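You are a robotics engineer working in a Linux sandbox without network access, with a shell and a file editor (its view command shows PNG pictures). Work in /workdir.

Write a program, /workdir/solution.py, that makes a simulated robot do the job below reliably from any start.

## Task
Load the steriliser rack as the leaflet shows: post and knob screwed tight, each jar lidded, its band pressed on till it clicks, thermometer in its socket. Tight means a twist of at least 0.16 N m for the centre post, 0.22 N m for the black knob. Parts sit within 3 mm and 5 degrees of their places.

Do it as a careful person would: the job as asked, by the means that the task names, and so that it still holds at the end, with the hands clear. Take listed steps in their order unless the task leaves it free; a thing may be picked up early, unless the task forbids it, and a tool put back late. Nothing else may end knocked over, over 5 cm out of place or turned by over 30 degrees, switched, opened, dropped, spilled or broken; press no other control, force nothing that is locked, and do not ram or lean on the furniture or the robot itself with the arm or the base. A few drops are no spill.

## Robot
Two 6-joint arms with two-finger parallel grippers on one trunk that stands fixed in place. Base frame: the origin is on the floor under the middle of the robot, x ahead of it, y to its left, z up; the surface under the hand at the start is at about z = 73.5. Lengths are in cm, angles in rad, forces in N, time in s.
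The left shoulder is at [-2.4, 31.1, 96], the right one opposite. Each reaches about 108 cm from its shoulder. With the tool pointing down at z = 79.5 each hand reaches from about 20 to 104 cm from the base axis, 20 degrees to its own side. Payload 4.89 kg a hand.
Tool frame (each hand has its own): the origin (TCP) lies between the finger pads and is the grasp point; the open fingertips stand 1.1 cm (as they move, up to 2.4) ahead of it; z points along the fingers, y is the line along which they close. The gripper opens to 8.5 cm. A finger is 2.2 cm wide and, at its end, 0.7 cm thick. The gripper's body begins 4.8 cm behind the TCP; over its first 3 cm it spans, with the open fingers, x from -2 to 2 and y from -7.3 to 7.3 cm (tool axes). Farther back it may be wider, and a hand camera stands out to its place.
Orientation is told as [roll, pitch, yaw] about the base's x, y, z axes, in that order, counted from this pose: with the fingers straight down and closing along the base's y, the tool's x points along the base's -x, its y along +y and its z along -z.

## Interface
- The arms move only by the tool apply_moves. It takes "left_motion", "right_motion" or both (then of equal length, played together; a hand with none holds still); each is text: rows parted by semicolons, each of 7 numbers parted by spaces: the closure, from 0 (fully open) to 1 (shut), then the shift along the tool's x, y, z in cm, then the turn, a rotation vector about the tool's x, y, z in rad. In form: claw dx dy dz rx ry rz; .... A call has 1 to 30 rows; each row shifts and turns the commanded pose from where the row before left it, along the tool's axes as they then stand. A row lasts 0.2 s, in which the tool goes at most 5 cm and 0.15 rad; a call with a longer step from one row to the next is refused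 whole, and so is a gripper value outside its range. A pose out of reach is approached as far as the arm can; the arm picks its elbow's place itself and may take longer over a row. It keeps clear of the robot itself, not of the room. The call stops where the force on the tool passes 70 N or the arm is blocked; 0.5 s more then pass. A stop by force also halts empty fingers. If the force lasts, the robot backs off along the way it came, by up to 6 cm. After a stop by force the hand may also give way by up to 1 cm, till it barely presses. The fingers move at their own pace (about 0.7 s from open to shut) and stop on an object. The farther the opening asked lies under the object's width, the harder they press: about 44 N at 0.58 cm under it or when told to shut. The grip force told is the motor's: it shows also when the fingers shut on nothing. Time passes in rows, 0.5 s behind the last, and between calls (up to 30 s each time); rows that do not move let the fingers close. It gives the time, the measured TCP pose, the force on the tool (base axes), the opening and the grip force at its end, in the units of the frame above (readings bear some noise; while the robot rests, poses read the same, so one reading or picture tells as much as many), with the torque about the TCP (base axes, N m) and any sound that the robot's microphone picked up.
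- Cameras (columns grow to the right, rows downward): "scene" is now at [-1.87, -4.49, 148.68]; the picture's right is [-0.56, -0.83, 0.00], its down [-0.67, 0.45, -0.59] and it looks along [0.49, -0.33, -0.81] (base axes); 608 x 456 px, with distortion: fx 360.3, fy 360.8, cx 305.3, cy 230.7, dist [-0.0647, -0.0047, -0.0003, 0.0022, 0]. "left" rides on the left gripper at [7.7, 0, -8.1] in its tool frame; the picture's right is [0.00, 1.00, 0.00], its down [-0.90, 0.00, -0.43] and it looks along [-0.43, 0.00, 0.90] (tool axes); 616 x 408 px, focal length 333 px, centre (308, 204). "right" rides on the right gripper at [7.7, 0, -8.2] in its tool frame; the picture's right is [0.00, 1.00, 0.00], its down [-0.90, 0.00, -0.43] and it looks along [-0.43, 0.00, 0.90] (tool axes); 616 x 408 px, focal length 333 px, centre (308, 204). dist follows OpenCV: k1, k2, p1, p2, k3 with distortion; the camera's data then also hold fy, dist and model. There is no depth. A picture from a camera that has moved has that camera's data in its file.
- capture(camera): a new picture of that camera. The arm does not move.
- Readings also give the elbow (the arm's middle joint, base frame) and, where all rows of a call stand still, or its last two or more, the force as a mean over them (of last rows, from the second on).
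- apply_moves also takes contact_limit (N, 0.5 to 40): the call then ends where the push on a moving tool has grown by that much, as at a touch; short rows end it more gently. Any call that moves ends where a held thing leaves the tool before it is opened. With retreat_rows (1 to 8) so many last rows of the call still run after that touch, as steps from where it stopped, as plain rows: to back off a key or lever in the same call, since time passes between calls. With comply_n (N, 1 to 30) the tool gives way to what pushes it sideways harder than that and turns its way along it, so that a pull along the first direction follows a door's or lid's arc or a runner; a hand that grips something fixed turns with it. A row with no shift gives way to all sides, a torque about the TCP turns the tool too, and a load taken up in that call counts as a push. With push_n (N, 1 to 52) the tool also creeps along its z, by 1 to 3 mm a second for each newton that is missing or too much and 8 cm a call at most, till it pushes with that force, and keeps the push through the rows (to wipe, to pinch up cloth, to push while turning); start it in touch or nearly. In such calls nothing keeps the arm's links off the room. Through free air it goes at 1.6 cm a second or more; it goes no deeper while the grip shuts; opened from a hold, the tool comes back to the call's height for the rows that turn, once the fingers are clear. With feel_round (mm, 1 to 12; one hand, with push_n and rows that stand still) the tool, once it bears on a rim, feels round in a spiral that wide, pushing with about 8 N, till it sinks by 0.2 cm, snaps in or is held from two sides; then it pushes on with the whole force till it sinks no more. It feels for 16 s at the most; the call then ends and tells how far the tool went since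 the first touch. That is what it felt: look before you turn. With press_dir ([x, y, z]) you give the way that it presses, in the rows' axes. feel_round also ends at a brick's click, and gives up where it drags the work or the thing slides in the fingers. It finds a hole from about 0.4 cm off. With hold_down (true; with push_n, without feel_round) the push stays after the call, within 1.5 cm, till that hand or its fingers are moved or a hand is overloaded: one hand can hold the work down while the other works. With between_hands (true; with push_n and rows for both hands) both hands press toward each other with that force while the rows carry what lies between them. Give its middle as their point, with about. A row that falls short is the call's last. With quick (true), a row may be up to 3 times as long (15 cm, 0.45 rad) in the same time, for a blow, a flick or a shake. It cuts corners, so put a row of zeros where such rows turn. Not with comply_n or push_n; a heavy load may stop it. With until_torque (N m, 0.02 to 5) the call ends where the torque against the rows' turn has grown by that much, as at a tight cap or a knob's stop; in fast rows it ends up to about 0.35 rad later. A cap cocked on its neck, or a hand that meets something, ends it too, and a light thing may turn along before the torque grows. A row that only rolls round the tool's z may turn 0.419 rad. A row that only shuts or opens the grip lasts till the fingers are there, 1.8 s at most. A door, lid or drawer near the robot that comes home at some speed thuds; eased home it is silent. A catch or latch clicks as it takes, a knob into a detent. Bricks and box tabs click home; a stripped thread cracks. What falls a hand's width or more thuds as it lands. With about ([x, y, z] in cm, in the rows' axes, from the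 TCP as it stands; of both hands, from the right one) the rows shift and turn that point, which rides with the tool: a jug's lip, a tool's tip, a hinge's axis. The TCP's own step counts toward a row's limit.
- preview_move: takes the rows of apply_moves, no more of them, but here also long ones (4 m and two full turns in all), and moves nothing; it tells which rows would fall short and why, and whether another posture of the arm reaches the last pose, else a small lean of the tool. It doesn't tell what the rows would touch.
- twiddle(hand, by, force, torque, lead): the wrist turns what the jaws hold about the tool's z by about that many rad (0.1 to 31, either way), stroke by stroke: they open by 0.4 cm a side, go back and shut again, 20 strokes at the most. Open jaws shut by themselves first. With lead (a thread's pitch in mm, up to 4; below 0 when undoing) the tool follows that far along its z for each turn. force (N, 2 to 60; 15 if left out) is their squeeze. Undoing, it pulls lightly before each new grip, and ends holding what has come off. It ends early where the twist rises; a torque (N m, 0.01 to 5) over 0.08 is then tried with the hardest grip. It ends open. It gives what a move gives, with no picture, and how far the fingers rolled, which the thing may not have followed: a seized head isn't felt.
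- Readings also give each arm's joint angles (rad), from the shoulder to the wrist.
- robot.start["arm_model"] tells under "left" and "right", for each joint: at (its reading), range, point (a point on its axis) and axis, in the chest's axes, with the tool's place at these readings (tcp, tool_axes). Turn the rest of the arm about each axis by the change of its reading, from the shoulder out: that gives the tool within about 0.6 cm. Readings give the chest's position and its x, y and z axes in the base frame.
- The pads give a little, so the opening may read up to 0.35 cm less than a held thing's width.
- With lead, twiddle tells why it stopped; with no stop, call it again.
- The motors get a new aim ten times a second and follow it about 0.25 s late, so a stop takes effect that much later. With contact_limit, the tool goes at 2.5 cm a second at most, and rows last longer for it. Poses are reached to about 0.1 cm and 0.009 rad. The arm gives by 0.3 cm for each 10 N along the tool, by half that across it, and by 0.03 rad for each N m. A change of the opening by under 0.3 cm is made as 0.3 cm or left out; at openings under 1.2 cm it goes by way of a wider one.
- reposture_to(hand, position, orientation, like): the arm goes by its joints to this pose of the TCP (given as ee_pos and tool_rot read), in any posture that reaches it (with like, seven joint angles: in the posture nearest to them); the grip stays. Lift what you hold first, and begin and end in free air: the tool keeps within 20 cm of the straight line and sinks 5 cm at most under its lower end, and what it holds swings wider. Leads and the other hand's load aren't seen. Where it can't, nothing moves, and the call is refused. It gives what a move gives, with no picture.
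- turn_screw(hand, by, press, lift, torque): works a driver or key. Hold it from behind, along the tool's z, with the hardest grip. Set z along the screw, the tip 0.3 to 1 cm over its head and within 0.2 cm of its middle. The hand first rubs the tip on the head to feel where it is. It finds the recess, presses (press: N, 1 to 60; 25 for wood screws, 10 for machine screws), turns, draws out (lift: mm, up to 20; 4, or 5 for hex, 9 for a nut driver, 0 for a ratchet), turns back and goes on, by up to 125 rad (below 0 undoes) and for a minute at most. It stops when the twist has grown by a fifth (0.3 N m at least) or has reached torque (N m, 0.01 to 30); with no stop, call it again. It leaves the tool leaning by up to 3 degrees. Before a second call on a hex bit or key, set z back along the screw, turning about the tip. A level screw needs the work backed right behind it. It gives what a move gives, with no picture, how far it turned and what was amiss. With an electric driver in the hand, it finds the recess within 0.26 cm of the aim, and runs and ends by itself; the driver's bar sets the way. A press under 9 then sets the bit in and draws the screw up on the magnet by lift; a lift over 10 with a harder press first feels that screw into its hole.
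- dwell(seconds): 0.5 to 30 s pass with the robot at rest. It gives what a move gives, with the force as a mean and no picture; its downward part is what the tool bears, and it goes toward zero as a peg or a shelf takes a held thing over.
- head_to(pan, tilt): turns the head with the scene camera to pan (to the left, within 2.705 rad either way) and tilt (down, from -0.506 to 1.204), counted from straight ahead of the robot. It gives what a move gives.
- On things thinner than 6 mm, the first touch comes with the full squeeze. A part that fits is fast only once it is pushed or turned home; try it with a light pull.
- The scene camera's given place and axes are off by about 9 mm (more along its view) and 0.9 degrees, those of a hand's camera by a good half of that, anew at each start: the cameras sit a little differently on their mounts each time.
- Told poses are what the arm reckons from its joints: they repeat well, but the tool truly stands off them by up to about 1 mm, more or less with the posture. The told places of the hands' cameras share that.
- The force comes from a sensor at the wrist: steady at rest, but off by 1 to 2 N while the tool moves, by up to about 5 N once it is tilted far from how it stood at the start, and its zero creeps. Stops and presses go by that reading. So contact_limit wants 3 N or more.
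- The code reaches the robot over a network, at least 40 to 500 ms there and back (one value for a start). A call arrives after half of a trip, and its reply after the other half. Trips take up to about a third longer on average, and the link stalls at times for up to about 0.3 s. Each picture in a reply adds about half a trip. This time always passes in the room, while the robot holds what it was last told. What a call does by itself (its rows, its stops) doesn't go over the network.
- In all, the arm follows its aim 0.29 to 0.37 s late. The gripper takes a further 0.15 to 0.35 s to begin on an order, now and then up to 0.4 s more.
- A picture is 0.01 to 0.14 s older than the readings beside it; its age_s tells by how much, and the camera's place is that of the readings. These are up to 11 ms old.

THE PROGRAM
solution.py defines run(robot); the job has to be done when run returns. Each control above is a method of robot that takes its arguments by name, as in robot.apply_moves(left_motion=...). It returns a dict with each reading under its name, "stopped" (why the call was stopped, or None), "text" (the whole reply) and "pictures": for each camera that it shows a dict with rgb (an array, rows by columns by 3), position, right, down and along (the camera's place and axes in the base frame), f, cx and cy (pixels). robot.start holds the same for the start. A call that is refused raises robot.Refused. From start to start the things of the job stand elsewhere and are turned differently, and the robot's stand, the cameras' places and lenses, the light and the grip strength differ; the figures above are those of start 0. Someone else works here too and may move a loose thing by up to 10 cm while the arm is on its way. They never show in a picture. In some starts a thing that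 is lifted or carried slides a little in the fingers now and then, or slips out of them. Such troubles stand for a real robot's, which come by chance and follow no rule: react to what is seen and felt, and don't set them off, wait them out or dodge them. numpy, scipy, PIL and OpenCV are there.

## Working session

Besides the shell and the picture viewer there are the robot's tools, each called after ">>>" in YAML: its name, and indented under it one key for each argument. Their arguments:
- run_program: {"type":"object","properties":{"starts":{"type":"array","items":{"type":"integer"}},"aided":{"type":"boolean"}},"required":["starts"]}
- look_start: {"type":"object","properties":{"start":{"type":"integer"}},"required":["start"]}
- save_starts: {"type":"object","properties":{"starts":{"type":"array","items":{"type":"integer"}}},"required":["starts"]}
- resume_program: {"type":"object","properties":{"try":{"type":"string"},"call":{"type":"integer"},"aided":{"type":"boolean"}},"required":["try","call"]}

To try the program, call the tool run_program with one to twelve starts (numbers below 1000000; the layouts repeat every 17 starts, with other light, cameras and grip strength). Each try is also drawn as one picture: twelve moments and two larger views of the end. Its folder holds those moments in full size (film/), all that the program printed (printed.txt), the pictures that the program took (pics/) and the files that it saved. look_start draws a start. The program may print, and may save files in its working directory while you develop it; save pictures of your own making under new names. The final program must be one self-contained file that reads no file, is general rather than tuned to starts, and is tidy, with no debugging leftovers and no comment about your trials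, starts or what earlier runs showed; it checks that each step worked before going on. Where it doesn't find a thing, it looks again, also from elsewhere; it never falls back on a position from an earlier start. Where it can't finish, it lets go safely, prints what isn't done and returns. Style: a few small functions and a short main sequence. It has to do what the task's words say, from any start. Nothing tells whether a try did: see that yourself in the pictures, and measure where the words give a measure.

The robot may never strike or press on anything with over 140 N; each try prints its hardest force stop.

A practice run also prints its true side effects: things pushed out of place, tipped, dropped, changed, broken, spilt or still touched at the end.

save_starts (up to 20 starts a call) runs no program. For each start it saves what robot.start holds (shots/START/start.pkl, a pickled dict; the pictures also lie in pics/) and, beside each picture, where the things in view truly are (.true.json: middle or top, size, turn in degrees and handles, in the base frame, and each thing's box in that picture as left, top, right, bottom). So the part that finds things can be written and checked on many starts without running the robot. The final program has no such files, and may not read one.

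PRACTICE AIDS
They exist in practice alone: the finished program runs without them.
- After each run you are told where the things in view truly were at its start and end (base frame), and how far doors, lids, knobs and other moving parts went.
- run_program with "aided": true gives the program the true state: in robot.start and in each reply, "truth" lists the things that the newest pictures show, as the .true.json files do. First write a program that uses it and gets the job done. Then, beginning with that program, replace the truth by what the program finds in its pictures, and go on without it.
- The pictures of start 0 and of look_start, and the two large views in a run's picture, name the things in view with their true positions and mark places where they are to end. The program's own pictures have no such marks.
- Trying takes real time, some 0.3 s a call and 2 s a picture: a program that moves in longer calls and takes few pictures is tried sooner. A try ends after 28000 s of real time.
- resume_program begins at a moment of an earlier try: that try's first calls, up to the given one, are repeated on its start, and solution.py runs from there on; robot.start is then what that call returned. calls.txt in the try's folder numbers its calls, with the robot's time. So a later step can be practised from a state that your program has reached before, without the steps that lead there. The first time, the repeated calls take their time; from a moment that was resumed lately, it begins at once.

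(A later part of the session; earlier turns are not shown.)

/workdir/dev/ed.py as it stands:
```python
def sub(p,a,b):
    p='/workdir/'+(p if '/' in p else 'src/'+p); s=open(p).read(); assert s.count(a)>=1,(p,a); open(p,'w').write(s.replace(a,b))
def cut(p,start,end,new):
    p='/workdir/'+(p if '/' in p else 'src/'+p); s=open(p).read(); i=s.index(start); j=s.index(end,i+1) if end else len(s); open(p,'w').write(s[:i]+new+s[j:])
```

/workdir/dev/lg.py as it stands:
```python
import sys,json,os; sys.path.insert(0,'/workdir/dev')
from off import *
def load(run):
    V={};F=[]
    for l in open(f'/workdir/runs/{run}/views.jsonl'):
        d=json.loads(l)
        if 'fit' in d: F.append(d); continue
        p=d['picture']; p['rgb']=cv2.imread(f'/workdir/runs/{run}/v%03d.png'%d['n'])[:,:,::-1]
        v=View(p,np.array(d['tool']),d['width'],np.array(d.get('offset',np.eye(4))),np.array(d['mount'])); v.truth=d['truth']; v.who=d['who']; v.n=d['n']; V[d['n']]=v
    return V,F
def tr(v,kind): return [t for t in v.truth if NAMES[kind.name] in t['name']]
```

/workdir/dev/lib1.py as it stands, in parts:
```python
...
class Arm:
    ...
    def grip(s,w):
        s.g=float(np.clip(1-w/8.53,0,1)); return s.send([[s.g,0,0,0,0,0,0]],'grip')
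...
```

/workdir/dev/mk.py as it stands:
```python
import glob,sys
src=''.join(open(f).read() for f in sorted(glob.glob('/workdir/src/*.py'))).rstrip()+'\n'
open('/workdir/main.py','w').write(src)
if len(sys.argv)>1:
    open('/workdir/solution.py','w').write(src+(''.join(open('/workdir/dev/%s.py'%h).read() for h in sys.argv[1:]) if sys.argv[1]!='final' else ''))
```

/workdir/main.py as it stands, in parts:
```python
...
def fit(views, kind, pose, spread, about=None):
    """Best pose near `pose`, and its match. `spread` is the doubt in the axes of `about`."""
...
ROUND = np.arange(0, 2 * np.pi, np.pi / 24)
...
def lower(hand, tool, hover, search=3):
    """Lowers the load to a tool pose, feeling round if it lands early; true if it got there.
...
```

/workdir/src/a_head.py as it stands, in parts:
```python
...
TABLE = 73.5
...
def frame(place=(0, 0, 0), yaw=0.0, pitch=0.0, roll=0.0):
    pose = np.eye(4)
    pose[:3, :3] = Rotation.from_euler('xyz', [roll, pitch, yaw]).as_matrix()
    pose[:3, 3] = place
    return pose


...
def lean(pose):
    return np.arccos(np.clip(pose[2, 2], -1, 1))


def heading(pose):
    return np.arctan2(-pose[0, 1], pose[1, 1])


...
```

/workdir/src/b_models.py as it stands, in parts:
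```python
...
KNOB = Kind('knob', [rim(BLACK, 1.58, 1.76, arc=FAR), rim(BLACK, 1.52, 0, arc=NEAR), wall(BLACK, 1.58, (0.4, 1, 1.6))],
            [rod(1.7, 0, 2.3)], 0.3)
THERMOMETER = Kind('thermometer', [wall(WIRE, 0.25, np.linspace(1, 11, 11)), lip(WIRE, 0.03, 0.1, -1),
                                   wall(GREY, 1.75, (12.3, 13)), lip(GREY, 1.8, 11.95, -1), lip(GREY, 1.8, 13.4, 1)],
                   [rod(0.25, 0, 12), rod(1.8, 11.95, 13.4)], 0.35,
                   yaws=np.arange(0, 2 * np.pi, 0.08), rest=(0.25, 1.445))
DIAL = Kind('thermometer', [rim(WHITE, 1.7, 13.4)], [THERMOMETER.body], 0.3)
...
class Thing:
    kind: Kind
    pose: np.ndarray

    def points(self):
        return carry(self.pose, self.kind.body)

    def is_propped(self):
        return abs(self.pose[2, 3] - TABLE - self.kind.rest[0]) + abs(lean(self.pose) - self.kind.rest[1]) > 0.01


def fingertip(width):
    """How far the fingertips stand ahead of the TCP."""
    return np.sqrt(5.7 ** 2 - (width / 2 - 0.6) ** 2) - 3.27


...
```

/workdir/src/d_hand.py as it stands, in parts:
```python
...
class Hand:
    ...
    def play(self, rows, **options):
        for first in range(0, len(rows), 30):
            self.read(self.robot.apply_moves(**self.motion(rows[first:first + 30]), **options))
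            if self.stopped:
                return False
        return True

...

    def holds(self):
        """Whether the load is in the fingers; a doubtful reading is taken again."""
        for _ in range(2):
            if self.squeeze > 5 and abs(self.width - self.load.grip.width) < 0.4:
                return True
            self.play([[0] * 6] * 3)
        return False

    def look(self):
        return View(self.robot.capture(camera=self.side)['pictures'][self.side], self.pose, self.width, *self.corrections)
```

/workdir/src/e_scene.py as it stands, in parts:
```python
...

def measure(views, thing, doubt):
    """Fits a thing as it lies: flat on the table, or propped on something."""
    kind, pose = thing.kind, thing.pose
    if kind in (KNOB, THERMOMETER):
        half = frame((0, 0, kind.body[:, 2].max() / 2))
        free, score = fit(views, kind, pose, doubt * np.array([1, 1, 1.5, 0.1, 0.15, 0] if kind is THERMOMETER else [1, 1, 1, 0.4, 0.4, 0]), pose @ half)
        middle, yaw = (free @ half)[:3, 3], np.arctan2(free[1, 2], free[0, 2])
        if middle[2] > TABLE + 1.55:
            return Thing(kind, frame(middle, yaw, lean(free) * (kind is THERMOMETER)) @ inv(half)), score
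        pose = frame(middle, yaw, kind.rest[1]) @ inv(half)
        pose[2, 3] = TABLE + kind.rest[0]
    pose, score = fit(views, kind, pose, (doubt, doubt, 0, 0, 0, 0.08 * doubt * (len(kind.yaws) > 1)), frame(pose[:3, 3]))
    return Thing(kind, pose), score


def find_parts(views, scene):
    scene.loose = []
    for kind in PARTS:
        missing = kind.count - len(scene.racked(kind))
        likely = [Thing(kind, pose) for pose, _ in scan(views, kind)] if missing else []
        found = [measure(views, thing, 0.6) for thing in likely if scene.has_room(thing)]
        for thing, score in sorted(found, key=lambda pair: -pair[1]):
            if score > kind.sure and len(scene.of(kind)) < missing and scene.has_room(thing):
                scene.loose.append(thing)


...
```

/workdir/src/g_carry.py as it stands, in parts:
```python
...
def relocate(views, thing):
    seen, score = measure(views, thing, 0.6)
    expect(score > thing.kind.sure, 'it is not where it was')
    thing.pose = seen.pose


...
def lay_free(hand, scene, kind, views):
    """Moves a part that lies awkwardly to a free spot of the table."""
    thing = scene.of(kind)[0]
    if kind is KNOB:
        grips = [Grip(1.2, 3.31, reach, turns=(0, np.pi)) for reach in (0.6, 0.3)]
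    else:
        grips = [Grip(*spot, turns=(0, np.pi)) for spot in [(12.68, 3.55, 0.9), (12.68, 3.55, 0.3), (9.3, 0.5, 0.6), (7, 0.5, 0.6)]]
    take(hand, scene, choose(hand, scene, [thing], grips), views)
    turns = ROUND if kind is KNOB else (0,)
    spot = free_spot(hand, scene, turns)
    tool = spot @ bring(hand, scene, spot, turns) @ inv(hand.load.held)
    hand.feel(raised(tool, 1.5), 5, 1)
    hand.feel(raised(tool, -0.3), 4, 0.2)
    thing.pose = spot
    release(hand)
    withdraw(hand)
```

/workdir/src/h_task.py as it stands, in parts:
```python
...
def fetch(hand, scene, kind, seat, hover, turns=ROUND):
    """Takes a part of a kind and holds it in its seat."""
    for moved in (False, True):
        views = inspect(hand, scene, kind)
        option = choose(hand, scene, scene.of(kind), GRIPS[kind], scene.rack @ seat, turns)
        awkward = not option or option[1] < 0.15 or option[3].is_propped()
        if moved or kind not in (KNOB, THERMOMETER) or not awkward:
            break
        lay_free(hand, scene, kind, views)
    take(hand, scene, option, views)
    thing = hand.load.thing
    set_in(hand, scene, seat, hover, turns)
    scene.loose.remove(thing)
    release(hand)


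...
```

```bash
cd /workdir; cat > tmp/e.py <<'E'
import sys; sys.path.insert(0,'dev')
from ed import *
cut('b_models.py',"\n    def is_propped(self):","\n\ndef fingertip","")
sub('b_models.py',"    pose: np.ndarray\n\n    def points","    pose: np.ndarray\n    propped: bool = False\n\n    def points")
cut('e_scene.py',"def measure(","def find_parts(",'''def measure(views, thing, doubt):
    """Fits a thing as it lies. Of a propped knob only the line of its lean can be told."""
    kind, pose = thing.kind, thing.pose
    if kind in (KNOB, THERMOMETER):
        half = frame((0, 0, kind.body[:, 2].max() / 2))
        ways = (1, 1, 1, 0.4, 0.4, 0) if kind is KNOB else (1, 1, 1.5, 0.1, 0.15, 0)
        free, score = fit(views, kind, pose, doubt * np.array(ways), pose @ half)
        middle, yaw = (free @ half)[:3, 3], np.arctan2(free[1, 2], free[0, 2])
        if middle[2] > TABLE + 1.5 and lean(free) > 0.3:
            return Thing(kind, frame(middle, yaw, 0 if kind is KNOB else lean(free)) @ inv(half), True), score
        pose = frame(middle, yaw, kind.rest[1]) @ inv(half)
        pose[2, 3] = TABLE + kind.rest[0] + 1.2 * (middle[2] > TABLE + 1.8)
    pose, score = fit(views, kind, pose, (doubt, doubt, 0, 0, 0, 0.08 * doubt * (len(kind.yaws) > 1)), frame(pose[:3, 3]))
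    return Thing(kind, pose), score


''')
sub('g_carry.py',"    thing.pose = seen.pose\n","    thing.pose, thing.propped = seen.pose, seen.propped\n")
sub('g_carry.py',"turns=(0, np.pi)) for reach in (0.6, 0.3)]","turns=(0, np.pi) if thing.propped else tuple(ROUND)) for reach in (0.6, 0.3)]")
sub('h_task.py',"option[3].is_propped()","option[3].propped")
cut('d_hand.py',"    def holds(self):","    def look(","""    def holds(self):
        \"\"\"Whether the load is in the fingers; a doubtful reading is taken again.\"\"\"
        if self.squeeze < 20 or self.stopped:
            self.play([[0] * 6] * 3)
        return self.squeeze > 5 and abs(self.width - self.load.grip.width) < 0.4

""")
E
python tmp/e.py; python dev/mk.py hook; cat > tmp/a.py <<'E'
import sys; sys.path.insert(0,'dev')
from lg import *
for r in ('016_start1','016_start4','017_start0','017_start2','017_start5','017_start10','017_start12','017_start15','017_start16'):
    V,F=load(r)
    if r[2]=='7' and r!='017_start0':
        ns=sorted(V)[-2:]
        f=[f for f in F if f['fit']=='thermometer'][-1]; p=np.array(f['from'])
        for n in ns:
            q,s=fit([V[n]],DIAL,p,(.5,.5,0,0,0,0)); print(r,'dial',n,np.round((q-p)[:2,3],2),round(s,2))
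    seen=set()
    for f in F:
        if f['fit'] in('knob','thermometer') and 'relocate' in f['who'] and tuple(f['views']) not in seen and len(seen)<8:
            seen.add(tuple(f['views'])); k=KNOB if f['fit']=='knob' else THERMOMETER
            vs=[V[n] for n in f['views']]
            th,s=measure(vs,Thing(k,np.array(f['from'])),.6)
            c=(th.pose@frame((0,0,k.body[:,2].max()/2)))[:3,3]
            T=[t for v in vs for t in tr(v,k)]
            print('  ',r,k.name,len(vs),th.propped,'z %.2f lean %.1f yaw %.1f s %.2f'%(c[2],np.degrees(lean(th.pose)),np.degrees(heading(th.pose)),s),*([np.round(c-T[-1]['centre'],2),T[-1]['tilt'],T[-1]['yaw']] if T else []))
E
python tmp/a.py
```

```text
   016_start1 knob 3 False z 74.65 lean 0.0 yaw 141.2 s 0.54
   016_start1 knob 4 False z 74.65 lean 0.0 yaw 86.9 s 0.58
   016_start1 thermometer 3 False z 74.59 lean 82.8 yaw 2.2 s 0.77 [ 0.22  0.09 -0.01] 83 57.0
   016_start1 thermometer 4 False z 74.59 lean 82.8 yaw 1.8 s 0.80 [ 0.23  0.06 -0.01] 83 57.0
   016_start1 thermometer 3 False z 74.59 lean 82.8 yaw 0.9 s 0.78 [ 0.19  0.16 -0.01] 83 62.0
   016_start1 thermometer 4 False z 74.59 lean 82.8 yaw 1.0 s 0.76 [ 0.22  0.11 -0.01] 83 62.0
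   016_start4 knob 3 False z 74.65 lean 0.0 yaw -108.5 s 0.53
   016_start4 knob 4 False z 74.65 lean 0.0 yaw 13.4 s 0.56
   016_start4 thermometer 3 False z 74.59 lean 82.8 yaw 114.3 s 0.69 [ 0.14  0.13 -0.01] 83 -167.0
   016_start4 thermometer 4 False z 74.59 lean 82.8 yaw 114.5 s 0.64 [ 0.13  0.14 -0.01] 83 -167.0
   016_start4 thermometer 3 False z 74.59 lean 82.8 yaw -1.0 s 0.77 [ 0.23  0.09 -0.01] 83 80.0
   016_start4 thermometer 4 False z 74.59 lean 82.8 yaw -1.2 s 0.74 [ 0.26  0.06 -0.01] 83 80.0
   017_start0 knob 3 True z 75.66 lean 0.0 yaw -173.9 s 0.58 [-0.32  0.09  0.26] 33 -34.0
   017_start0 knob 4 True z 75.48 lean 0.0 yaw -166.0 s 0.59 [-0.37  0.07  0.08] 33 -34.0
   017_start0 knob 3 False z 74.65 lean 0.0 yaw -91.5 s 0.01 [-1.92  6.97  0.05] 180 145.0
   017_start0 knob 3 False z 74.65 lean 0.0 yaw 3.4 s 0.63 [0.01 0.11 0.05] 180 145.0
   017_start0 knob 4 False z 74.65 lean 0.0 yaw -2.8 s 0.59 [-0.01  0.04  0.05] 180 145.0
   017_start0 knob 3 False z 74.65 lean 0.0 yaw -9.2 s 0.64 [-0.05  0.09  0.05] 180 144.0
   017_start0 knob 4 False z 74.65 lean 0.0 yaw 0.8 s 0.61 [-0.03  0.07  0.05] 180 144.0
   017_start0 knob 3 False z 74.65 lean 0.0 yaw -1.0 s 0.64 [0.   0.12 0.05] 180 143.0
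017_start2 dial 560 [-0.45 -0.25] 0.79
017_start2 dial 563 [-0.32 -0.22] 0.85
   017_start2 knob 3 False z 75.85 lean 0.0 yaw -19.3 s 0.42 [ 0.14 -0.07  0.05] 0 121.0
   017_start2 knob 4 False z 75.85 lean 0.0 yaw -27.6 s 0.41 [ 0.16 -0.1   0.05] 0 121.0
   017_start2 thermometer 3 False z 74.59 lean 82.8 yaw -122.0 s 0.72 [ 0.09  0.04 -0.01] 83 -33.0
   017_start2 thermometer 4 False z 74.59 lean 82.8 yaw -121.9 s 0.73 [ 0.09  0.03 -0.01] 83 -33.0
017_start5 dial 795 [0.2  0.15] 0.88
017_start5 dial 798 [0.34 0.17] 0.71
   017_start5 knob 3 False z 74.65 lean 0.0 yaw 116.5 s 0.61 [ 0.05 -0.01  0.05] 0 69.0
   017_start5 knob 4 False z 74.65 lean 0.0 yaw 78.1 s 0.63 [ 0.04 -0.02  0.05] 0 69.0
   017_start5 thermometer 3 True z 75.23 lean 88.2 yaw -6.3 s 0.78 [-0.05  0.1   0.13] 88 75.0
   017_start5 thermometer 4 True z 75.25 lean 88.1 yaw -6.6 s 0.79 [-0.05  0.07  0.15] 88 75.0
   017_start5 thermometer 3 False z 74.59 lean 82.8 yaw 46.6 s 0.68 [ 0.08 -0.03 -0.01] 83 108.0
   017_start5 thermometer 4 False z 74.59 lean 82.8 yaw 46.5 s 0.66 [ 0.09  0.02 -0.01] 83 108.0
017_start10 dial 589 [0.32 0.25] 0.96
017_start10 dial 592 [0.25 0.29] 0.89
   017_start10 knob 3 False z 74.65 lean 0.0 yaw 86.5 s 0.61 [ 0.01 -0.01  0.05] 0 -34.0
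   017_start10 knob 4 False z 74.65 lean 0.0 yaw 65.7 s 0.65 [-0.01  0.03  0.05] 0 -34.0
   017_start10 thermometer 3 True z 75.55 lean 83.4 yaw 48.2 s 0.65 [-0.05 -0.07  0.25] 87 -44.0
   017_start10 thermometer 4 True z 75.54 lean 83.5 yaw 48.0 s 0.59 [-0.06 -0.1   0.24] 87 -44.0
   017_start10 thermometer 3 False z 74.59 lean 82.8 yaw 46.1 s 0.63 [ 0.09  0.01 -0.01] 83 -48.0
   017_start10 thermometer 4 False z 74.59 lean 82.8 yaw 45.9 s 0.59 [ 0.09  0.04 -0.01] 83 -48.0
017_start12 dial 571 [ 0.27 -0.25] 0.17
017_start12 dial 574 [ 2.16 -1.21] 0.51
   017_start12 knob 3 False z 74.65 lean 0.0 yaw 67.3 s 0.61
   017_start12 knob 4 False z 74.65 lean 0.0 yaw 68.4 s 0.61
   017_start12 knob 3 False z 74.65 lean 0.0 yaw 33.5 s 0.60
   017_start12 knob 4 False z 74.65 lean 0.0 yaw 22.5 s 0.64
   017_start12 thermometer 3 True z 75.40 lean 76.9 yaw 178.9 s 0.50 [-0.05  0.13  0.1 ] 78 -91.0
   017_start12 thermometer 4 True z 75.43 lean 73.1 yaw 178.9 s 0.61 [-0.3  -0.04  0.13] 78 -91.0
017_start15 dial 573 [-0.42  0.14] 0.69
017_start15 dial 576 [-0.26  0.28] 0.58
   017_start15 knob 3 False z 74.65 lean 0.0 yaw 2.6 s 0.61 [0.17 0.03 0.05] 0 -148.0
   017_start15 knob 4 False z 74.65 lean 0.0 yaw -9.8 s 0.63 [ 0.14 -0.03  0.05] 0 -148.0
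   017_start15 thermometer 3 True z 75.33 lean 87.1 yaw 40.3 s 0.63 [ 0.25 -0.07  0.03] 87 -47.0
   017_start15 thermometer 4 True z 75.60 lean 85.5 yaw 41.2 s 0.56 [0.2  0.08 0.3 ] 87 -47.0
   017_start15 thermometer 3 False z 74.59 lean 82.8 yaw 46.2 s 0.65 [ 0.19 -0.03 -0.01] 83 -35.0
   017_start15 thermometer 4 False z 74.59 lean 82.8 yaw 46.2 s 0.64 [ 0.2  -0.   -0.01] 83 -35.0
017_start16 dial 603 [ 0.38 -0.06] 0.87
017_start16 dial 606 [ 0.37 -0.2 ] 0.84
   017_start16 thermometer 3 True z 75.46 lean 91.5 yaw 87.5 s 0.59 [ 0.05 -0.04  0.06] 91 -1.0
   017_start16 thermometer 4 True z 75.36 lean 91.7 yaw 87.6 s 0.61 [ 0.06 -0.03 -0.04] 91 -1.0
   017_start16 knob 3 False z 74.65 lean 0.0 yaw 124.2 s 0.63
   017_start16 knob 4 False z 74.65 lean 0.0 yaw -112.8 s 0.66 [0.04 0.01 0.05] 0 76.0
   017_start16 thermometer 3 False z 74.59 lean 82.8 yaw 45.4 s 0.53 [ 0.1   0.03 -0.01] 83 -53.0
   017_start16 thermometer 4 False z 74.59 lean 82.8 yaw 45.3 s 0.51 [ 0.11  0.04 -0.01] 83 -53.0
```

```bash
cd /workdir; python dev/mk.py hook; python -c "import solution"; rm -f log.txt views.jsonl
```

```text
(no output)
```

>>> run_program:
  starts: [0,3,5,12,18,21,23,24,25,26,28,30]
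  aided: true

```text
start 0: the program ran to its end; ended at 1394 s after 611 calls; force stops 0; side effects: none; picture: runs/018_start0/film.png
truly, at the start (base frame, cm): steriliser rack middle [54.6, -42.6, 76.3], turned -89.0 degrees; jar of cherries middle [46.4, -18.6, 77.2], turned -171.0 degrees; jar of cherries middle [53.2, 9.3, 77.2], turned -92.0 degrees; jar of cherries middle [39.6, 1.1, 77.2], turned 177.0 degrees; jar of cherries middle [31.0, -7.3, 77.2], turned -101.0 degrees; jar of cherries middle [57.4, -23.2, 77.2], turned -19.0 degrees; glass lid middle [46.0, -73.7, 75.0], turned 56.0 degrees; glass lid middle [37.3, -52.8, 75.0], turned 122.0 degrees; glass lid middle [56.0, -58.2, 75.0], turned 55.0 degrees; glass lid middle [34.9, -75.8, 75.0], turned 149.0 degrees; glass lid middle [49.6, -85.8, 75.0], turned 4.0 degrees; blue hold-down star middle [60.7, -7.5, 74.8], turned 95.0 degrees; dial thermometer middle [36.5, -63.8, 74.6], turned -97.0 degrees; centre post middle [62.2, -65.8, 80.9], turned -90.0 degrees; brass band middle [31.6, -35.2, 74.3], turned -106.0 degrees; brass band middle [54.5, -70.7, 74.3], turned -101.0 degrees
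truly, at the end (base frame, cm): steriliser rack middle [54.6, -42.6, 76.3], turned -89.0 degrees; jar of cherries middle [49.4, -46.5, 78.4], turned 78.0 degrees; jar of cherries middle [56.6, -36.2, 78.4], turned 148.0 degrees; jar of cherries middle [61.3, -42.6, 78.4], turned 107.0 degrees; jar of cherries middle [49.3, -38.8, 78.4], turned -138.0 degrees; jar of cherries middle [56.7, -48.9, 78.4], turned -106.0 degrees; glass lid middle [56.7, -36.2, 83.0], turned 131.0 degrees; glass lid middle [49.3, -38.8, 83.0], turned 153.0 degrees; glass lid middle [49.4, -46.5, 83.0], turned 91.0 degrees; glass lid middle [61.3, -42.6, 83.0], turned -158.0 degrees; glass lid middle [56.7, -48.9, 83.0], turned 78.0 degrees; blue hold-down star middle [54.8, -42.0, 84.5], turned -17.0 degrees; dial thermometer middle [45.3, -42.8, 81.4], turned -33.0 degrees; centre post middle [54.6, -42.6, 80.9], turned -60.0 degrees; brass band middle [56.7, -48.9, 82.4], turned -165.0 degrees; brass band middle [49.4, -46.5, 82.4], turned -33.0 degrees
lid: the fingers missed it
The rack is loaded.
calls 611 real 1547 s

start 3: the program ran to its end; ended at 1314 s after 567 calls; force stops 0; side effects: none; picture: runs/018_start3/film.png
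truly, at the start (base frame, cm): steriliser rack middle [55.2, -39.5, 76.3], turned -90.0 degrees; jar of cherries middle [35.8, -46.3, 77.2], turned -13.0 degrees; jar of cherries middle [45.9, -13.1, 77.2], turned -113.0 degrees; jar of cherries middle [38.5, -28.2, 77.2], turned 180.0 degrees; jar of cherries middle [32.5, -19.5, 77.2], turned 107.0 degrees; jar of cherries middle [56.5, -23.5, 77.2], turned -94.0 degrees; glass lid middle [36.7, -71.5, 75.0], turned -173.0 degrees; glass lid middle [55.7, -90.0, 75.0], turned -112.0 degrees; glass lid middle [64.5, -56.6, 75.0], turned 9.0 degrees; glass lid middle [39.0, -57.6, 75.0], turned -143.0 degrees; blue hold-down star middle [60.0, -7.1, 74.8], turned -54.0 degrees; dial thermometer middle [46.9, -81.2, 74.6], turned -131.0 degrees; centre post middle [62.7, -65.6, 80.9], turned -88.0 degrees; brass band middle [56.6, -56.3, 74.3], turned -100.0 degrees; brass band middle [65.6, -88.8, 74.3], turned 70.0 degrees; brass band middle [47.1, -73.9, 74.3], turned -92.0 degrees
truly, at the end (base frame, cm): steriliser rack middle [55.2, -39.5, 76.3], turned -91.0 degrees; jar of cherries middle [57.4, -33.3, 78.4], turned -58.0 degrees; jar of cherries middle [61.8, -39.5, 78.4], turned -179.0 degrees; jar of cherries middle [50.0, -35.5, 78.4], turned 179.0 degrees; jar of cherries middle [49.9, -43.3, 78.4], turned -15.0 degrees; jar of cherries middle [57.2, -45.7, 78.4], turned 138.0 degrees; glass lid middle [50.0, -35.4, 83.0], turned -123.0 degrees; glass lid middle [49.9, -43.3, 83.0], turned -68.0 degrees; glass lid middle [57.2, -45.8, 83.0], turned -37.0 degrees; glass lid middle [57.4, -33.3, 83.0], turned -76.0 degrees; glass lid middle [61.9, -39.5, 83.0], turned -76.0 degrees; blue hold-down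 star middle [55.9, -39.4, 84.5], turned -91.0 degrees; dial thermometer middle [46.0, -39.2, 81.4], turned 105.0 degrees; centre post middle [55.2, -39.5, 80.9], turned -60.0 degrees; brass band middle [57.2, -45.7, 82.4], turned -108.0 degrees; brass band middle [57.4, -33.3, 82.4], turned -178.0 degrees
jar: it is not where it was
The rack is loaded.
calls 567 real 1528 s

start 5: the program ran to its end; ended at 1386 s after 625 calls; force stops 0; side effects: none; picture: runs/018_start5/film.png
truly, at the start (base frame, cm): steriliser rack middle [51.7, -46.8, 76.3], turned 3.0 degrees; jar of cherries middle [49.1, -30.6, 77.2], turned -75.0 degrees; jar of cherries middle [39.5, -17.8, 77.2], turned -175.0 degrees; jar of cherries middle [70.0, -32.8, 77.2], turned 179.0 degrees; jar of cherries middle [29.8, -0.8, 77.2], turned 125.0 degrees; jar of cherries middle [59.8, -30.5, 77.2], turned -90.0 degrees; glass lid middle [49.5, -83.2, 75.0], turned 114.0 degrees; glass lid middle [59.0, -98.5, 75.0], turned 146.0 degrees; glass lid middle [70.0, -93.5, 75.0], turned -164.0 degrees; glass lid middle [49.4, -91.1, 75.0], turned 18.0 degrees; glass lid middle [29.4, -82.6, 75.0], turned 143.0 degrees; blue hold-down star middle [61.0, -10.8, 74.8], turned -57.0 degrees; dial thermometer middle [66.4, -79.9, 75.1], turned 75.0 degrees; centre post middle [67.2, -70.8, 80.9], turned -90.0 degrees; brass band middle [32.2, -69.5, 74.3], turned 27.0 degrees; brass band middle [62.1, -62.5, 74.3], turned -98.0 degrees
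truly, at the end (base frame, cm): steriliser rack middle [51.7, -46.9, 76.3], turned 3.0 degrees; jar of cherries middle [57.9, -44.5, 78.4], turned -13.0 degrees; jar of cherries middle [45.4, -45.2, 78.4], turned 172.0 degrees; jar of cherries middle [55.8, -52.1, 78.4], turned -178.0 degrees; jar of cherries middle [51.5, -40.3, 78.4], turned 7.0 degrees; jar of cherries middle [48.2, -52.3, 78.4], turned -178.0 degrees; glass lid middle [57.9, -44.5, 83.0], turned 155.0 degrees; glass lid middle [55.8, -52.1, 83.0], turned -147.0 degrees; blue hold-down star middle [52.4, -46.6, 84.5], turned -69.0 degrees; dial thermometer middle [52.0, -56.1, 81.4], turned 8.0 degrees; centre post middle [51.7, -46.9, 80.9], turned -66.0 degrees; brass band middle [51.5, -40.3, 82.4], turned 14.0 degrees; brass band middle [57.9, -44.5, 82.4], turned -27.0 degrees; brass band middle [55.8, -52.1, 82.4], turned -176.0 degrees; brass band middle [45.4, -45.2, 82.4], turned -87.0 degrees; brass band middle [48.2, -52.3, 82.4], turned -59.0 degrees
band: the fingers missed it
The rack is loaded.
calls 625 real 1562 s

start 12: the program ran to its end; ended at 1398 s after 658 calls; force stops 0; side effects: none; picture: runs/018_start12/film.png
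truly, at the start (base frame, cm): steriliser rack middle [55.7, -40.2, 76.3], turned -89.0 degrees; jar of cherries middle [46.1, -24.0, 77.2], turned -78.0 degrees; jar of cherries middle [40.7, -15.0, 77.2], turned -157.0 degrees; jar of cherries middle [40.4, -5.0, 77.2], turned -120.0 degrees; jar of cherries middle [39.4, 8.9, 77.2], turned -147.0 degrees; jar of cherries middle [60.7, -23.9, 77.2], turned -111.0 degrees; glass lid middle [38.1, -29.2, 75.0], turned 100.0 degrees; glass lid middle [35.6, -41.9, 75.0], turned 163.0 degrees; glass lid middle [48.0, -77.0, 75.0], turned 71.0 degrees; glass lid middle [55.6, -85.2, 75.0], turned 72.0 degrees; glass lid middle [24.5, -80.0, 75.0], turned 115.0 degrees; blue hold-down star middle [58.4, -4.2, 74.8], turned -62.0 degrees; dial thermometer middle [65.4, -70.9, 75.3], turned -91.0 degrees; centre post middle [61.2, -66.9, 80.9], turned -75.0 degrees; brass band middle [42.6, -60.6, 74.3], turned -73.0 degrees; brass band middle [53.5, -57.8, 74.3], turned 12.0 degrees
truly, at the end (base frame, cm): steriliser rack middle [55.7, -40.1, 76.3], turned -89.0 degrees; jar of cherries middle [50.4, -36.3, 78.4], turned -68.0 degrees; jar of cherries middle [50.5, -44.1, 78.4], turned 84.0 degrees; jar of cherries middle [57.7, -33.8, 78.4], turned 120.0 degrees; jar of cherries middle [62.4, -39.9, 78.4], turned 132.0 degrees; jar of cherries middle [58.0, -46.4, 78.4], turned 130.0 degrees; glass lid middle [50.4, -36.3, 83.0], turned 79.0 degrees; glass lid middle [58.1, -46.3, 83.0], turned 165.0 degrees; glass lid middle [50.6, -44.0, 83.0], turned 118.0 degrees; glass lid middle [57.7, -33.8, 83.0], turned 154.0 degrees; glass lid middle [62.4, -39.9, 83.0], turned -176.0 degrees; blue hold-down star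 middle [56.4, -40.1, 84.5], turned -88.0 degrees; dial thermometer middle [46.4, -40.4, 81.4], turned 54.0 degrees; centre post middle [55.7, -40.1, 80.9], turned -41.0 degrees; brass band middle [62.4, -39.9, 82.4], turned -27.0 degrees; brass band middle [58.0, -46.4, 82.4], turned -9.0 degrees
lid: the fingers missed it
The rack is loaded.
calls 658 real 1601 s

start 18: the program ran to its end; ended at 1451 s after 712 calls; force stops 0; side effects: none; picture: runs/018_start18/film.png
truly, at the start (base frame, cm): steriliser rack middle [67.9, -44.9, 76.3], turned 178.0 degrees; jar of cherries middle [52.0, -29.5, 77.2], turned -171.0 degrees; jar of cherries middle [40.6, -23.6, 77.2], turned 53.0 degrees; jar of cherries middle [52.6, -13.1, 77.2], turned -36.0 degrees; jar of cherries middle [42.7, -9.0, 77.2], turned -50.0 degrees; jar of cherries middle [65.2, -29.0, 77.2], turned -98.0 degrees; glass lid middle [72.4, -93.2, 75.0], turned -95.0 degrees; glass lid middle [64.1, -80.0, 75.0], turned -39.0 degrees; glass lid middle [43.0, -93.0, 75.0], turned 127.0 degrees; glass lid middle [43.0, -77.0, 75.0], turned 24.0 degrees; glass lid middle [52.9, -82.4, 75.0], turned 2.0 degrees; blue hold-down star middle [70.0, -12.1, 74.8], turned -54.0 degrees; dial thermometer middle [56.5, -74.1, 74.6], turned 57.0 degrees; centre post middle [74.3, -70.2, 80.9], turned -87.0 degrees; brass band middle [37.0, -56.1, 74.3], turned -165.0 degrees; brass band middle [62.3, -61.2, 74.3], turned 96.0 degrees
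truly, at the end (base frame, cm): steriliser rack middle [67.9, -44.9, 76.3], turned 178.0 degrees; jar of cherries middle [74.1, -47.3, 78.4], turned -150.0 degrees; jar of cherries middle [67.6, -51.6, 78.4], turned 118.0 degrees; jar of cherries middle [72.1, -39.8, 78.4], turned -143.0 degrees; jar of cherries middle [64.2, -39.5, 78.4], turned -82.0 degrees; jar of cherries middle [61.6, -46.7, 78.4], turned -35.0 degrees; glass lid middle [64.2, -39.5, 83.0], turned -58.0 degrees; glass lid middle [61.7, -46.8, 83.0], turned -7.0 degrees; glass lid middle [74.1, -47.4, 83.0], turned 177.0 degrees; glass lid middle [72.0, -39.7, 83.0], turned 89.0 degrees; glass lid middle [67.6, -51.7, 83.0], turned 8.0 degrees; blue hold-down star middle [70.0, -12.1, 74.8], turned -54.0 degrees; dial thermometer middle [56.5, -74.1, 74.6], turned 57.0 degrees; centre post middle [67.9, -44.9, 80.9], turned -64.0 degrees; brass band middle [72.1, -39.8, 82.4], turned -70.0 degrees; brass band middle [64.2, -39.5, 82.4], turned 4.0 degrees
band: it slipped
band: it does not go in
band: it is not to be seen
band: it is not where it was
band: it is not to be seen
band: it is not to be seen
band: it is not to be seen
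band: it does not go in
Not done: the band is not in its place.
calls 712 real 1722 s

start 21: the program ran to its end; ended at 1387 s after 581 calls; force stops 0; side effects: none; picture: runs/018_start21/film.png
truly, at the start (base frame, cm): steriliser rack middle [53.6, -41.0, 76.3], turned -90.0 degrees; jar of cherries middle [31.3, -25.4, 77.2], turned 80.0 degrees; jar of cherries middle [46.1, -15.1, 77.2], turned -110.0 degrees; jar of cherries middle [25.8, -3.4, 77.2], turned 158.0 degrees; jar of cherries middle [39.0, 7.4, 77.2], turned 73.0 degrees; jar of cherries middle [49.8, -23.9, 77.2], turned -83.0 degrees; glass lid middle [34.7, -65.7, 75.0], turned -103.0 degrees; glass lid middle [63.9, -60.5, 75.0], turned -89.0 degrees; glass lid middle [25.5, -88.6, 75.0], turned -80.0 degrees; glass lid middle [45.6, -69.9, 75.0], turned 125.0 degrees; glass lid middle [39.0, -90.9, 75.0], turned -164.0 degrees; blue hold-down star middle [60.0, -7.1, 74.8], turned -54.0 degrees; dial thermometer middle [52.2, -65.3, 74.6], turned -167.0 degrees; centre post middle [62.4, -68.3, 80.9], turned -83.0 degrees; brass band middle [37.3, -45.4, 74.3], turned 173.0 degrees; brass band middle [31.4, -75.8, 74.3], turned 176.0 degrees
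truly, at the end (base frame, cm): steriliser rack middle [53.6, -41.0, 76.3], turned -90.0 degrees; jar of cherries middle [55.7, -34.6, 78.4], turned -10.0 degrees; jar of cherries middle [55.7, -47.2, 78.4], turned 160.0 degrees; jar of cherries middle [60.2, -40.9, 78.4], turned 75.0 degrees; jar of cherries middle [48.3, -37.0, 78.4], turned 29.0 degrees; jar of cherries middle [48.2, -44.8, 78.4], turned 23.0 degrees; glass lid middle [55.6, -34.6, 83.0], turned -20.0 degrees; glass lid middle [55.7, -47.2, 83.0], turned -134.0 degrees; glass lid middle [60.2, -40.8, 83.0], turned -5.0 degrees; glass lid middle [48.2, -44.8, 83.0], turned 164.0 degrees; glass lid middle [48.3, -37.1, 83.0], turned -115.0 degrees; blue hold-down star middle [54.2, -40.9, 84.5], turned -87.0 degrees; dial thermometer middle [44.3, -41.0, 81.4], turned -9.0 degrees; centre post middle [53.6, -41.0, 80.9], turned -50.0 degrees; brass band middle [48.2, -44.8, 82.4], turned -134.0 degrees; brass band middle [48.3, -37.0, 82.4], turned -138.0 degrees
The rack is loaded.
calls 581 real 1613 s

start 23: the program ran to its end; ended at 714 s after 347 calls; force stops 0; side effects: none; picture: runs/018_start23/film.png
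truly, at the start (base frame, cm): steriliser rack middle [58.6, -46.0, 76.3], turned -90.0 degrees; jar of cherries middle [41.9, -33.6, 77.2], turned -147.0 degrees; jar of cherries middle [43.0, -23.7, 77.2], turned -52.0 degrees; jar of cherries middle [47.5, -10.7, 77.2], turned 157.0 degrees; jar of cherries middle [36.8, -2.5, 77.2], turned 36.0 degrees; jar of cherries middle [67.4, -28.8, 77.2], turned 12.0 degrees; glass lid middle [51.3, -93.5, 75.0], turned -178.0 degrees; glass lid middle [50.9, -82.9, 75.0], turned -80.0 degrees; glass lid middle [58.7, -85.8, 75.0], turned 90.0 degrees; blue hold-down star middle [64.7, -12.1, 74.8], turned -52.0 degrees; dial thermometer middle [44.6, -58.5, 74.6], turned -31.0 degrees; centre post middle [69.3, -72.3, 80.9], turned -89.0 degrees; brass band middle [46.2, -74.4, 74.3], turned 108.0 degrees; brass band middle [64.1, -62.4, 74.3], turned 62.0 degrees; brass band middle [57.0, -74.1, 74.3], turned -132.0 degrees; brass band middle [64.7, -94.0, 74.3], turned -8.0 degrees
truly, at the end (base frame, cm): steriliser rack middle [58.6, -46.0, 76.3], turned -91.0 degrees; jar of cherries middle [53.2, -49.8, 78.4], turned -65.0 degrees; jar of cherries middle [53.3, -42.0, 78.4], turned -90.0 degrees; jar of cherries middle [65.1, -46.1, 78.4], turned 96.0 degrees; jar of cherries middle [60.7, -39.8, 78.4], turned -85.0 degrees; jar of cherries middle [74.0, -20.1, 76.4], turned -18.0 degrees; glass lid middle [51.3, -93.5, 75.0], turned -178.0 degrees; glass lid middle [50.9, -82.9, 75.0], turned -80.0 degrees; glass lid middle [58.7, -85.8, 75.0], turned 90.0 degrees; glass lid middle [53.0, -101.1, 75.0], turned -79.0 degrees; glass lid middle [30.4, -92.3, 75.0], turned -4.0 degrees; blue hold-down star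 middle [64.7, -12.0, 74.8], turned -51.0 degrees; dial thermometer middle [44.6, -58.5, 74.6], turned -31.0 degrees; centre post middle [58.6, -46.0, 80.9], turned -66.0 degrees; brass band middle [46.2, -74.4, 74.3], turned 108.0 degrees; brass band middle [64.1, -62.4, 74.3], turned 62.0 degrees
jar: it slipped
jar: it is not to be seen
jar: it is not to be seen
jar: it is not to be seen
jar: it is not to be seen
jar: it is not to be seen
jar: it is not to be seen
Not done: the jar is not in its place.
calls 347 real 849 s

start 24: the program ran to its end; ended at 1021 s after 422 calls; force stops 0; side effects: none; picture: runs/018_start24/film.png
truly, at the start (base frame, cm): steriliser rack middle [53.8, -40.8, 76.3], turned -89.0 degrees; jar of cherries middle [51.5, -24.5, 77.2], turned 123.0 degrees; jar of cherries middle [34.1, -5.4, 77.2], turned -125.0 degrees; jar of cherries middle [44.4, -3.0, 77.2], turned -76.0 degrees; jar of cherries middle [28.9, 5.4, 77.2], turned -61.0 degrees; jar of cherries middle [36.2, -22.1, 77.2], turned -110.0 degrees; glass lid middle [34.3, -42.6, 75.0], turned 13.0 degrees; glass lid middle [28.6, -66.4, 75.0], turned 94.0 degrees; glass lid middle [46.2, -82.7, 75.0], turned 65.0 degrees; glass lid middle [39.7, -64.6, 75.0], turned 35.0 degrees; glass lid middle [47.3, -93.5, 75.0], turned -124.0 degrees; blue hold-down star middle [60.0, -7.1, 74.8], turned -54.0 degrees; dial thermometer middle [36.0, -59.7, 74.6], turned -7.0 degrees; centre post middle [56.9, -68.3, 80.9], turned -103.0 degrees; brass band middle [28.7, -77.1, 74.3], turned -101.0 degrees; brass band middle [47.9, -59.5, 74.3], turned 8.0 degrees
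truly, at the end (base frame, cm): steriliser rack middle [53.8, -40.8, 76.3], turned -89.0 degrees; jar of cherries middle [51.5, -24.5, 77.2], turned 123.0 degrees; jar of cherries middle [34.1, -5.4, 77.2], turned -125.0 degrees; jar of cherries middle [60.5, -40.7, 78.4], turned -130.0 degrees; jar of cherries middle [28.9, 5.4, 77.2], turned -61.0 degrees; jar of cherries middle [36.9, -21.8, 77.2], turned -82.0 degrees; glass lid middle [34.3, -42.6, 75.0], turned 13.0 degrees; glass lid middle [28.6, -66.4, 75.0], turned 94.0 degrees; glass lid middle [46.2, -82.7, 75.0], turned 65.0 degrees; glass lid middle [47.3, -93.5, 75.0], turned -124.0 degrees; blue hold-down star middle [60.0, -7.1, 74.8], turned -54.0 degrees; centre post middle [53.8, -40.8, 80.9], turned -69.0 degrees; brass band middle [28.7, -77.1, 74.3], turned -101.0 degrees; brass band middle [47.9, -59.5, 74.3], turned 8.0 degrees; brass band middle [61.6, -91.7, 74.3], turned -57.0 degrees; brass band middle [31.3, -86.0, 74.3], turned -9.0 degrees
jar: it does not go in
jar: it is not in its place
jar: it does not go in
jar: it does not go in
jar: it does not go in
jar: it slipped
Not done: the jar is not in its place.
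calls 422 real 1161 s

start 25: the program ran to its end; ended at 1392 s after 622 calls; force stops 0; side effects: none; picture: runs/018_start25/film.png
truly, at the start (base frame, cm): steriliser rack middle [53.6, -41.0, 76.3], turned -90.0 degrees; jar of cherries middle [36.6, -21.8, 77.2], turned -106.0 degrees; jar of cherries middle [45.8, -4.0, 77.2], turned -145.0 degrees; jar of cherries middle [51.7, -24.0, 77.2], turned -143.0 degrees; jar of cherries middle [45.9, 6.6, 77.2], turned -31.0 degrees; jar of cherries middle [63.5, -21.9, 77.2], turned 31.0 degrees; glass lid middle [33.9, -36.7, 75.0], turned -8.0 degrees; glass lid middle [28.2, -58.5, 75.0], turned -160.0 degrees; glass lid middle [42.4, -96.0, 75.0], turned -152.0 degrees; glass lid middle [66.2, -56.1, 75.0], turned -87.0 degrees; glass lid middle [47.7, -74.1, 75.0], turned 163.0 degrees; blue hold-down star middle [60.7, -5.6, 74.8], turned -93.0 degrees; dial thermometer middle [63.8, -79.6, 74.6], turned 1.0 degrees; centre post middle [65.3, -65.3, 80.9], turned -118.0 degrees; brass band middle [48.8, -58.1, 74.3], turned -94.0 degrees; brass band middle [65.2, -94.4, 74.3], turned 91.0 degrees
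truly, at the end (base frame, cm): steriliser rack middle [53.6, -40.9, 76.3], turned -90.0 degrees; jar of cherries middle [48.3, -44.8, 78.4], turned 142.0 degrees; jar of cherries middle [48.3, -37.1, 78.4], turned -175.0 degrees; jar of cherries middle [55.6, -47.2, 78.4], turned 172.0 degrees; jar of cherries middle [55.7, -34.7, 78.4], turned -150.0 degrees; jar of cherries middle [60.2, -41.0, 78.4], turned -15.0 degrees; glass lid middle [55.6, -47.2, 83.0], turned -16.0 degrees; glass lid middle [48.3, -44.8, 83.0], turned -92.0 degrees; glass lid middle [55.7, -34.7, 83.0], turned -62.0 degrees; glass lid middle [60.2, -41.1, 83.0], turned -160.0 degrees; blue hold-down star middle [54.2, -41.0, 84.5], turned -90.0 degrees; dial thermometer middle [44.4, -41.1, 81.4], turned -58.0 degrees; centre post middle [53.6, -40.9, 80.9], turned -91.0 degrees; brass band middle [55.6, -47.2, 82.4], turned -108.0 degrees; brass band middle [60.2, -41.0, 82.4], turned 136.0 degrees; brass band middle [55.7, -34.7, 82.4], turned -176.0 degrees
star: the fingers missed it
The rack is loaded.
calls 622 real 1585 s

start 26: the program ran to its end; ended at 871 s after 386 calls; force stops 0; side effects: none; picture: runs/018_start26/film.png
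truly, at the start (base frame, cm): steriliser rack middle [63.6, -46.0, 76.3], turned -90.0 degrees; jar of cherries middle [46.9, -12.8, 77.2], turned -100.0 degrees; jar of cherries middle [55.6, -17.8, 77.2], turned -103.0 degrees; jar of cherries middle [61.4, -29.3, 77.2], turned -138.0 degrees; jar of cherries middle [41.1, 6.8, 77.2], turned -150.0 degrees; jar of cherries middle [72.7, -29.9, 77.2], turned 174.0 degrees; glass lid middle [44.2, -33.9, 75.0], turned -149.0 degrees; glass lid middle [45.6, -43.8, 75.0], turned 91.0 degrees; glass lid middle [61.1, -62.8, 75.0], turned -36.0 degrees; glass lid middle [47.6, -94.5, 75.0], turned 36.0 degrees; glass lid middle [59.1, -94.4, 75.0], turned 161.0 degrees; blue hold-down star middle [70.0, -12.1, 74.8], turned -54.0 degrees; dial thermometer middle [77.7, -51.7, 74.6], turned 151.0 degrees; centre post middle [72.0, -71.4, 80.9], turned -99.0 degrees; brass band middle [73.1, -62.6, 74.3], turned -138.0 degrees; brass band middle [56.1, -71.8, 74.3], turned -169.0 degrees
truly, at the end (base frame, cm): steriliser rack middle [63.6, -45.9, 76.3], turned -90.0 degrees; jar of cherries middle [46.9, -12.8, 77.2], turned -100.0 degrees; jar of cherries middle [55.6, -17.8, 77.2], turned -103.0 degrees; jar of cherries middle [61.4, -29.3, 77.2], turned -138.0 degrees; jar of cherries middle [35.1, 3.1, 77.2], turned -145.0 degrees; jar of cherries middle [70.3, -45.9, 78.4], turned 144.0 degrees; glass lid middle [44.2, -33.9, 75.0], turned -149.0 degrees; glass lid middle [45.6, -43.8, 75.0], turned 91.0 degrees; glass lid middle [61.1, -62.8, 75.0], turned -36.0 degrees; glass lid middle [47.6, -94.5, 75.0], turned 36.0 degrees; glass lid middle [59.1, -94.4, 75.0], turned 161.0 degrees; blue hold-down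 star middle [70.0, -12.1, 74.8], turned -54.0 degrees; dial thermometer middle [77.7, -51.7, 74.6], turned 151.0 degrees; centre post middle [63.6, -45.9, 80.9], turned -74.0 degrees; brass band middle [73.1, -62.6, 74.3], turned -138.0 degrees; brass band middle [56.1, -71.8, 74.3], turned -169.0 degrees
jar: it is not in its place
jar: it does not go in
jar: it does not go in
jar: it does not go in
jar: it is not where it was
jar: it does not go in
Not done: the jar is not in its place.
calls 386 real 984 s

start 28: the program ran to its end; ended at 1328 s after 616 calls; force stops 0; side effects: none; picture: runs/018_start28/film.png
truly, at the start (base frame, cm): steriliser rack middle [56.3, -43.6, 76.3], turned -87.0 degrees; jar of cherries middle [33.0, -26.2, 77.2], turned -160.0 degrees; jar of cherries middle [43.2, -8.5, 77.2], turned -69.0 degrees; jar of cherries middle [59.1, -21.0, 77.2], turned 6.0 degrees; jar of cherries middle [27.6, -0.8, 77.2], turned 109.0 degrees; jar of cherries middle [51.4, -28.0, 77.2], turned 179.0 degrees; glass lid middle [31.4, -50.0, 75.0], turned 54.0 degrees; glass lid middle [40.0, -54.2, 75.0], turned -66.0 degrees; glass lid middle [44.0, -73.2, 75.0], turned -92.0 degrees; glass lid middle [45.5, -81.4, 75.0], turned -94.0 degrees; glass lid middle [56.5, -93.2, 75.0], turned 77.0 degrees; blue hold-down star middle [58.7, -3.9, 74.8], turned -77.0 degrees; dial thermometer middle [55.8, -81.2, 74.6], turned -127.0 degrees; centre post middle [62.2, -65.8, 80.9], turned -90.0 degrees; brass band middle [51.0, -62.6, 74.3], turned 170.0 degrees; brass band middle [55.5, -73.2, 74.3], turned 71.0 degrees
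truly, at the end (base frame, cm): steriliser rack middle [56.3, -43.6, 76.3], turned -87.0 degrees; jar of cherries middle [50.7, -40.0, 78.4], turned -165.0 degrees; jar of cherries middle [51.2, -47.7, 78.4], turned 165.0 degrees; jar of cherries middle [58.1, -37.1, 78.4], turned -81.0 degrees; jar of cherries middle [62.9, -43.2, 78.4], turned 30.0 degrees; jar of cherries middle [58.7, -49.8, 78.4], turned 87.0 degrees; glass lid middle [58.8, -49.8, 83.0], turned 79.0 degrees; glass lid middle [58.1, -37.1, 83.0], turned 5.0 degrees; glass lid middle [63.0, -43.2, 83.0], turned -52.0 degrees; glass lid middle [51.2, -47.8, 83.0], turned -38.0 degrees; blue hold-down star middle [56.9, -43.5, 84.5], turned -87.0 degrees; dial thermometer middle [46.9, -44.1, 81.4], turned 132.0 degrees; centre post middle [56.3, -43.6, 80.9], turned -66.0 degrees; brass band middle [51.2, -47.7, 82.4], turned -112.0 degrees; brass band middle [58.7, -49.8, 82.4], turned 118.0 degrees; brass band middle [50.7, -40.0, 82.4], turned -102.0 degrees
jar: the fingers missed it
The rack is loaded.
calls 616 real 1573 s

start 30: the program ran to its end; ended at 1342 s after 559 calls; force stops 0; side effects: none; picture: runs/018_start30/film.png
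truly, at the start (base frame, cm): steriliser rack middle [59.4, -48.0, 76.3], turned -92.0 degrees; jar of cherries middle [47.1, -21.2, 77.2], turned 120.0 degrees; jar of cherries middle [35.7, -19.2, 77.2], turned 41.0 degrees; jar of cherries middle [47.6, -11.6, 77.2], turned -79.0 degrees; jar of cherries middle [39.0, -2.7, 77.2], turned 166.0 degrees; jar of cherries middle [65.1, -30.1, 77.2], turned -137.0 degrees; glass lid middle [43.4, -58.9, 75.0], turned 2.0 degrees; glass lid middle [31.2, -80.3, 75.0], turned -41.0 degrees; glass lid middle [45.7, -67.6, 75.0], turned -180.0 degrees; glass lid middle [34.3, -64.0, 75.0], turned -139.0 degrees; glass lid middle [57.1, -69.0, 75.0], turned -121.0 degrees; blue hold-down star middle [64.9, -11.9, 74.8], turned -53.0 degrees; dial thermometer middle [53.4, -81.5, 74.6], turned -99.0 degrees; centre post middle [71.0, -71.1, 80.9], turned -101.0 degrees; brass band middle [41.7, -39.2, 74.3], turned 14.0 degrees; brass band middle [71.7, -88.9, 74.3], turned -5.0 degrees
truly, at the end (base frame, cm): steriliser rack middle [59.3, -48.0, 76.3], turned -93.0 degrees; jar of cherries middle [61.0, -54.4, 78.4], turned 36.0 degrees; jar of cherries middle [66.0, -48.3, 78.4], turned -15.0 degrees; jar of cherries middle [53.8, -51.6, 78.4], turned 136.0 degrees; jar of cherries middle [54.2, -43.9, 78.4], turned 125.0 degrees; jar of cherries middle [61.7, -41.8, 78.4], turned 137.0 degrees; glass lid middle [54.2, -43.9, 83.0], turned 30.0 degrees; glass lid middle [61.7, -41.9, 83.0], turned 61.0 degrees; glass lid middle [53.8, -51.7, 83.0], turned -144.0 degrees; glass lid middle [66.0, -48.3, 83.0], turned -96.0 degrees; glass lid middle [61.0, -54.4, 83.0], turned -103.0 degrees; blue hold-down star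 middle [59.4, -48.6, 84.5], turned -164.0 degrees; dial thermometer middle [50.1, -47.6, 81.4], turned -13.0 degrees; centre post middle [59.3, -48.0, 80.9], turned -82.0 degrees; brass band middle [61.7, -41.8, 82.4], turned 102.0 degrees; brass band middle [61.0, -54.4, 82.4], turned 120.0 degrees
The rack is loaded.
calls 559 real 1522 s
```

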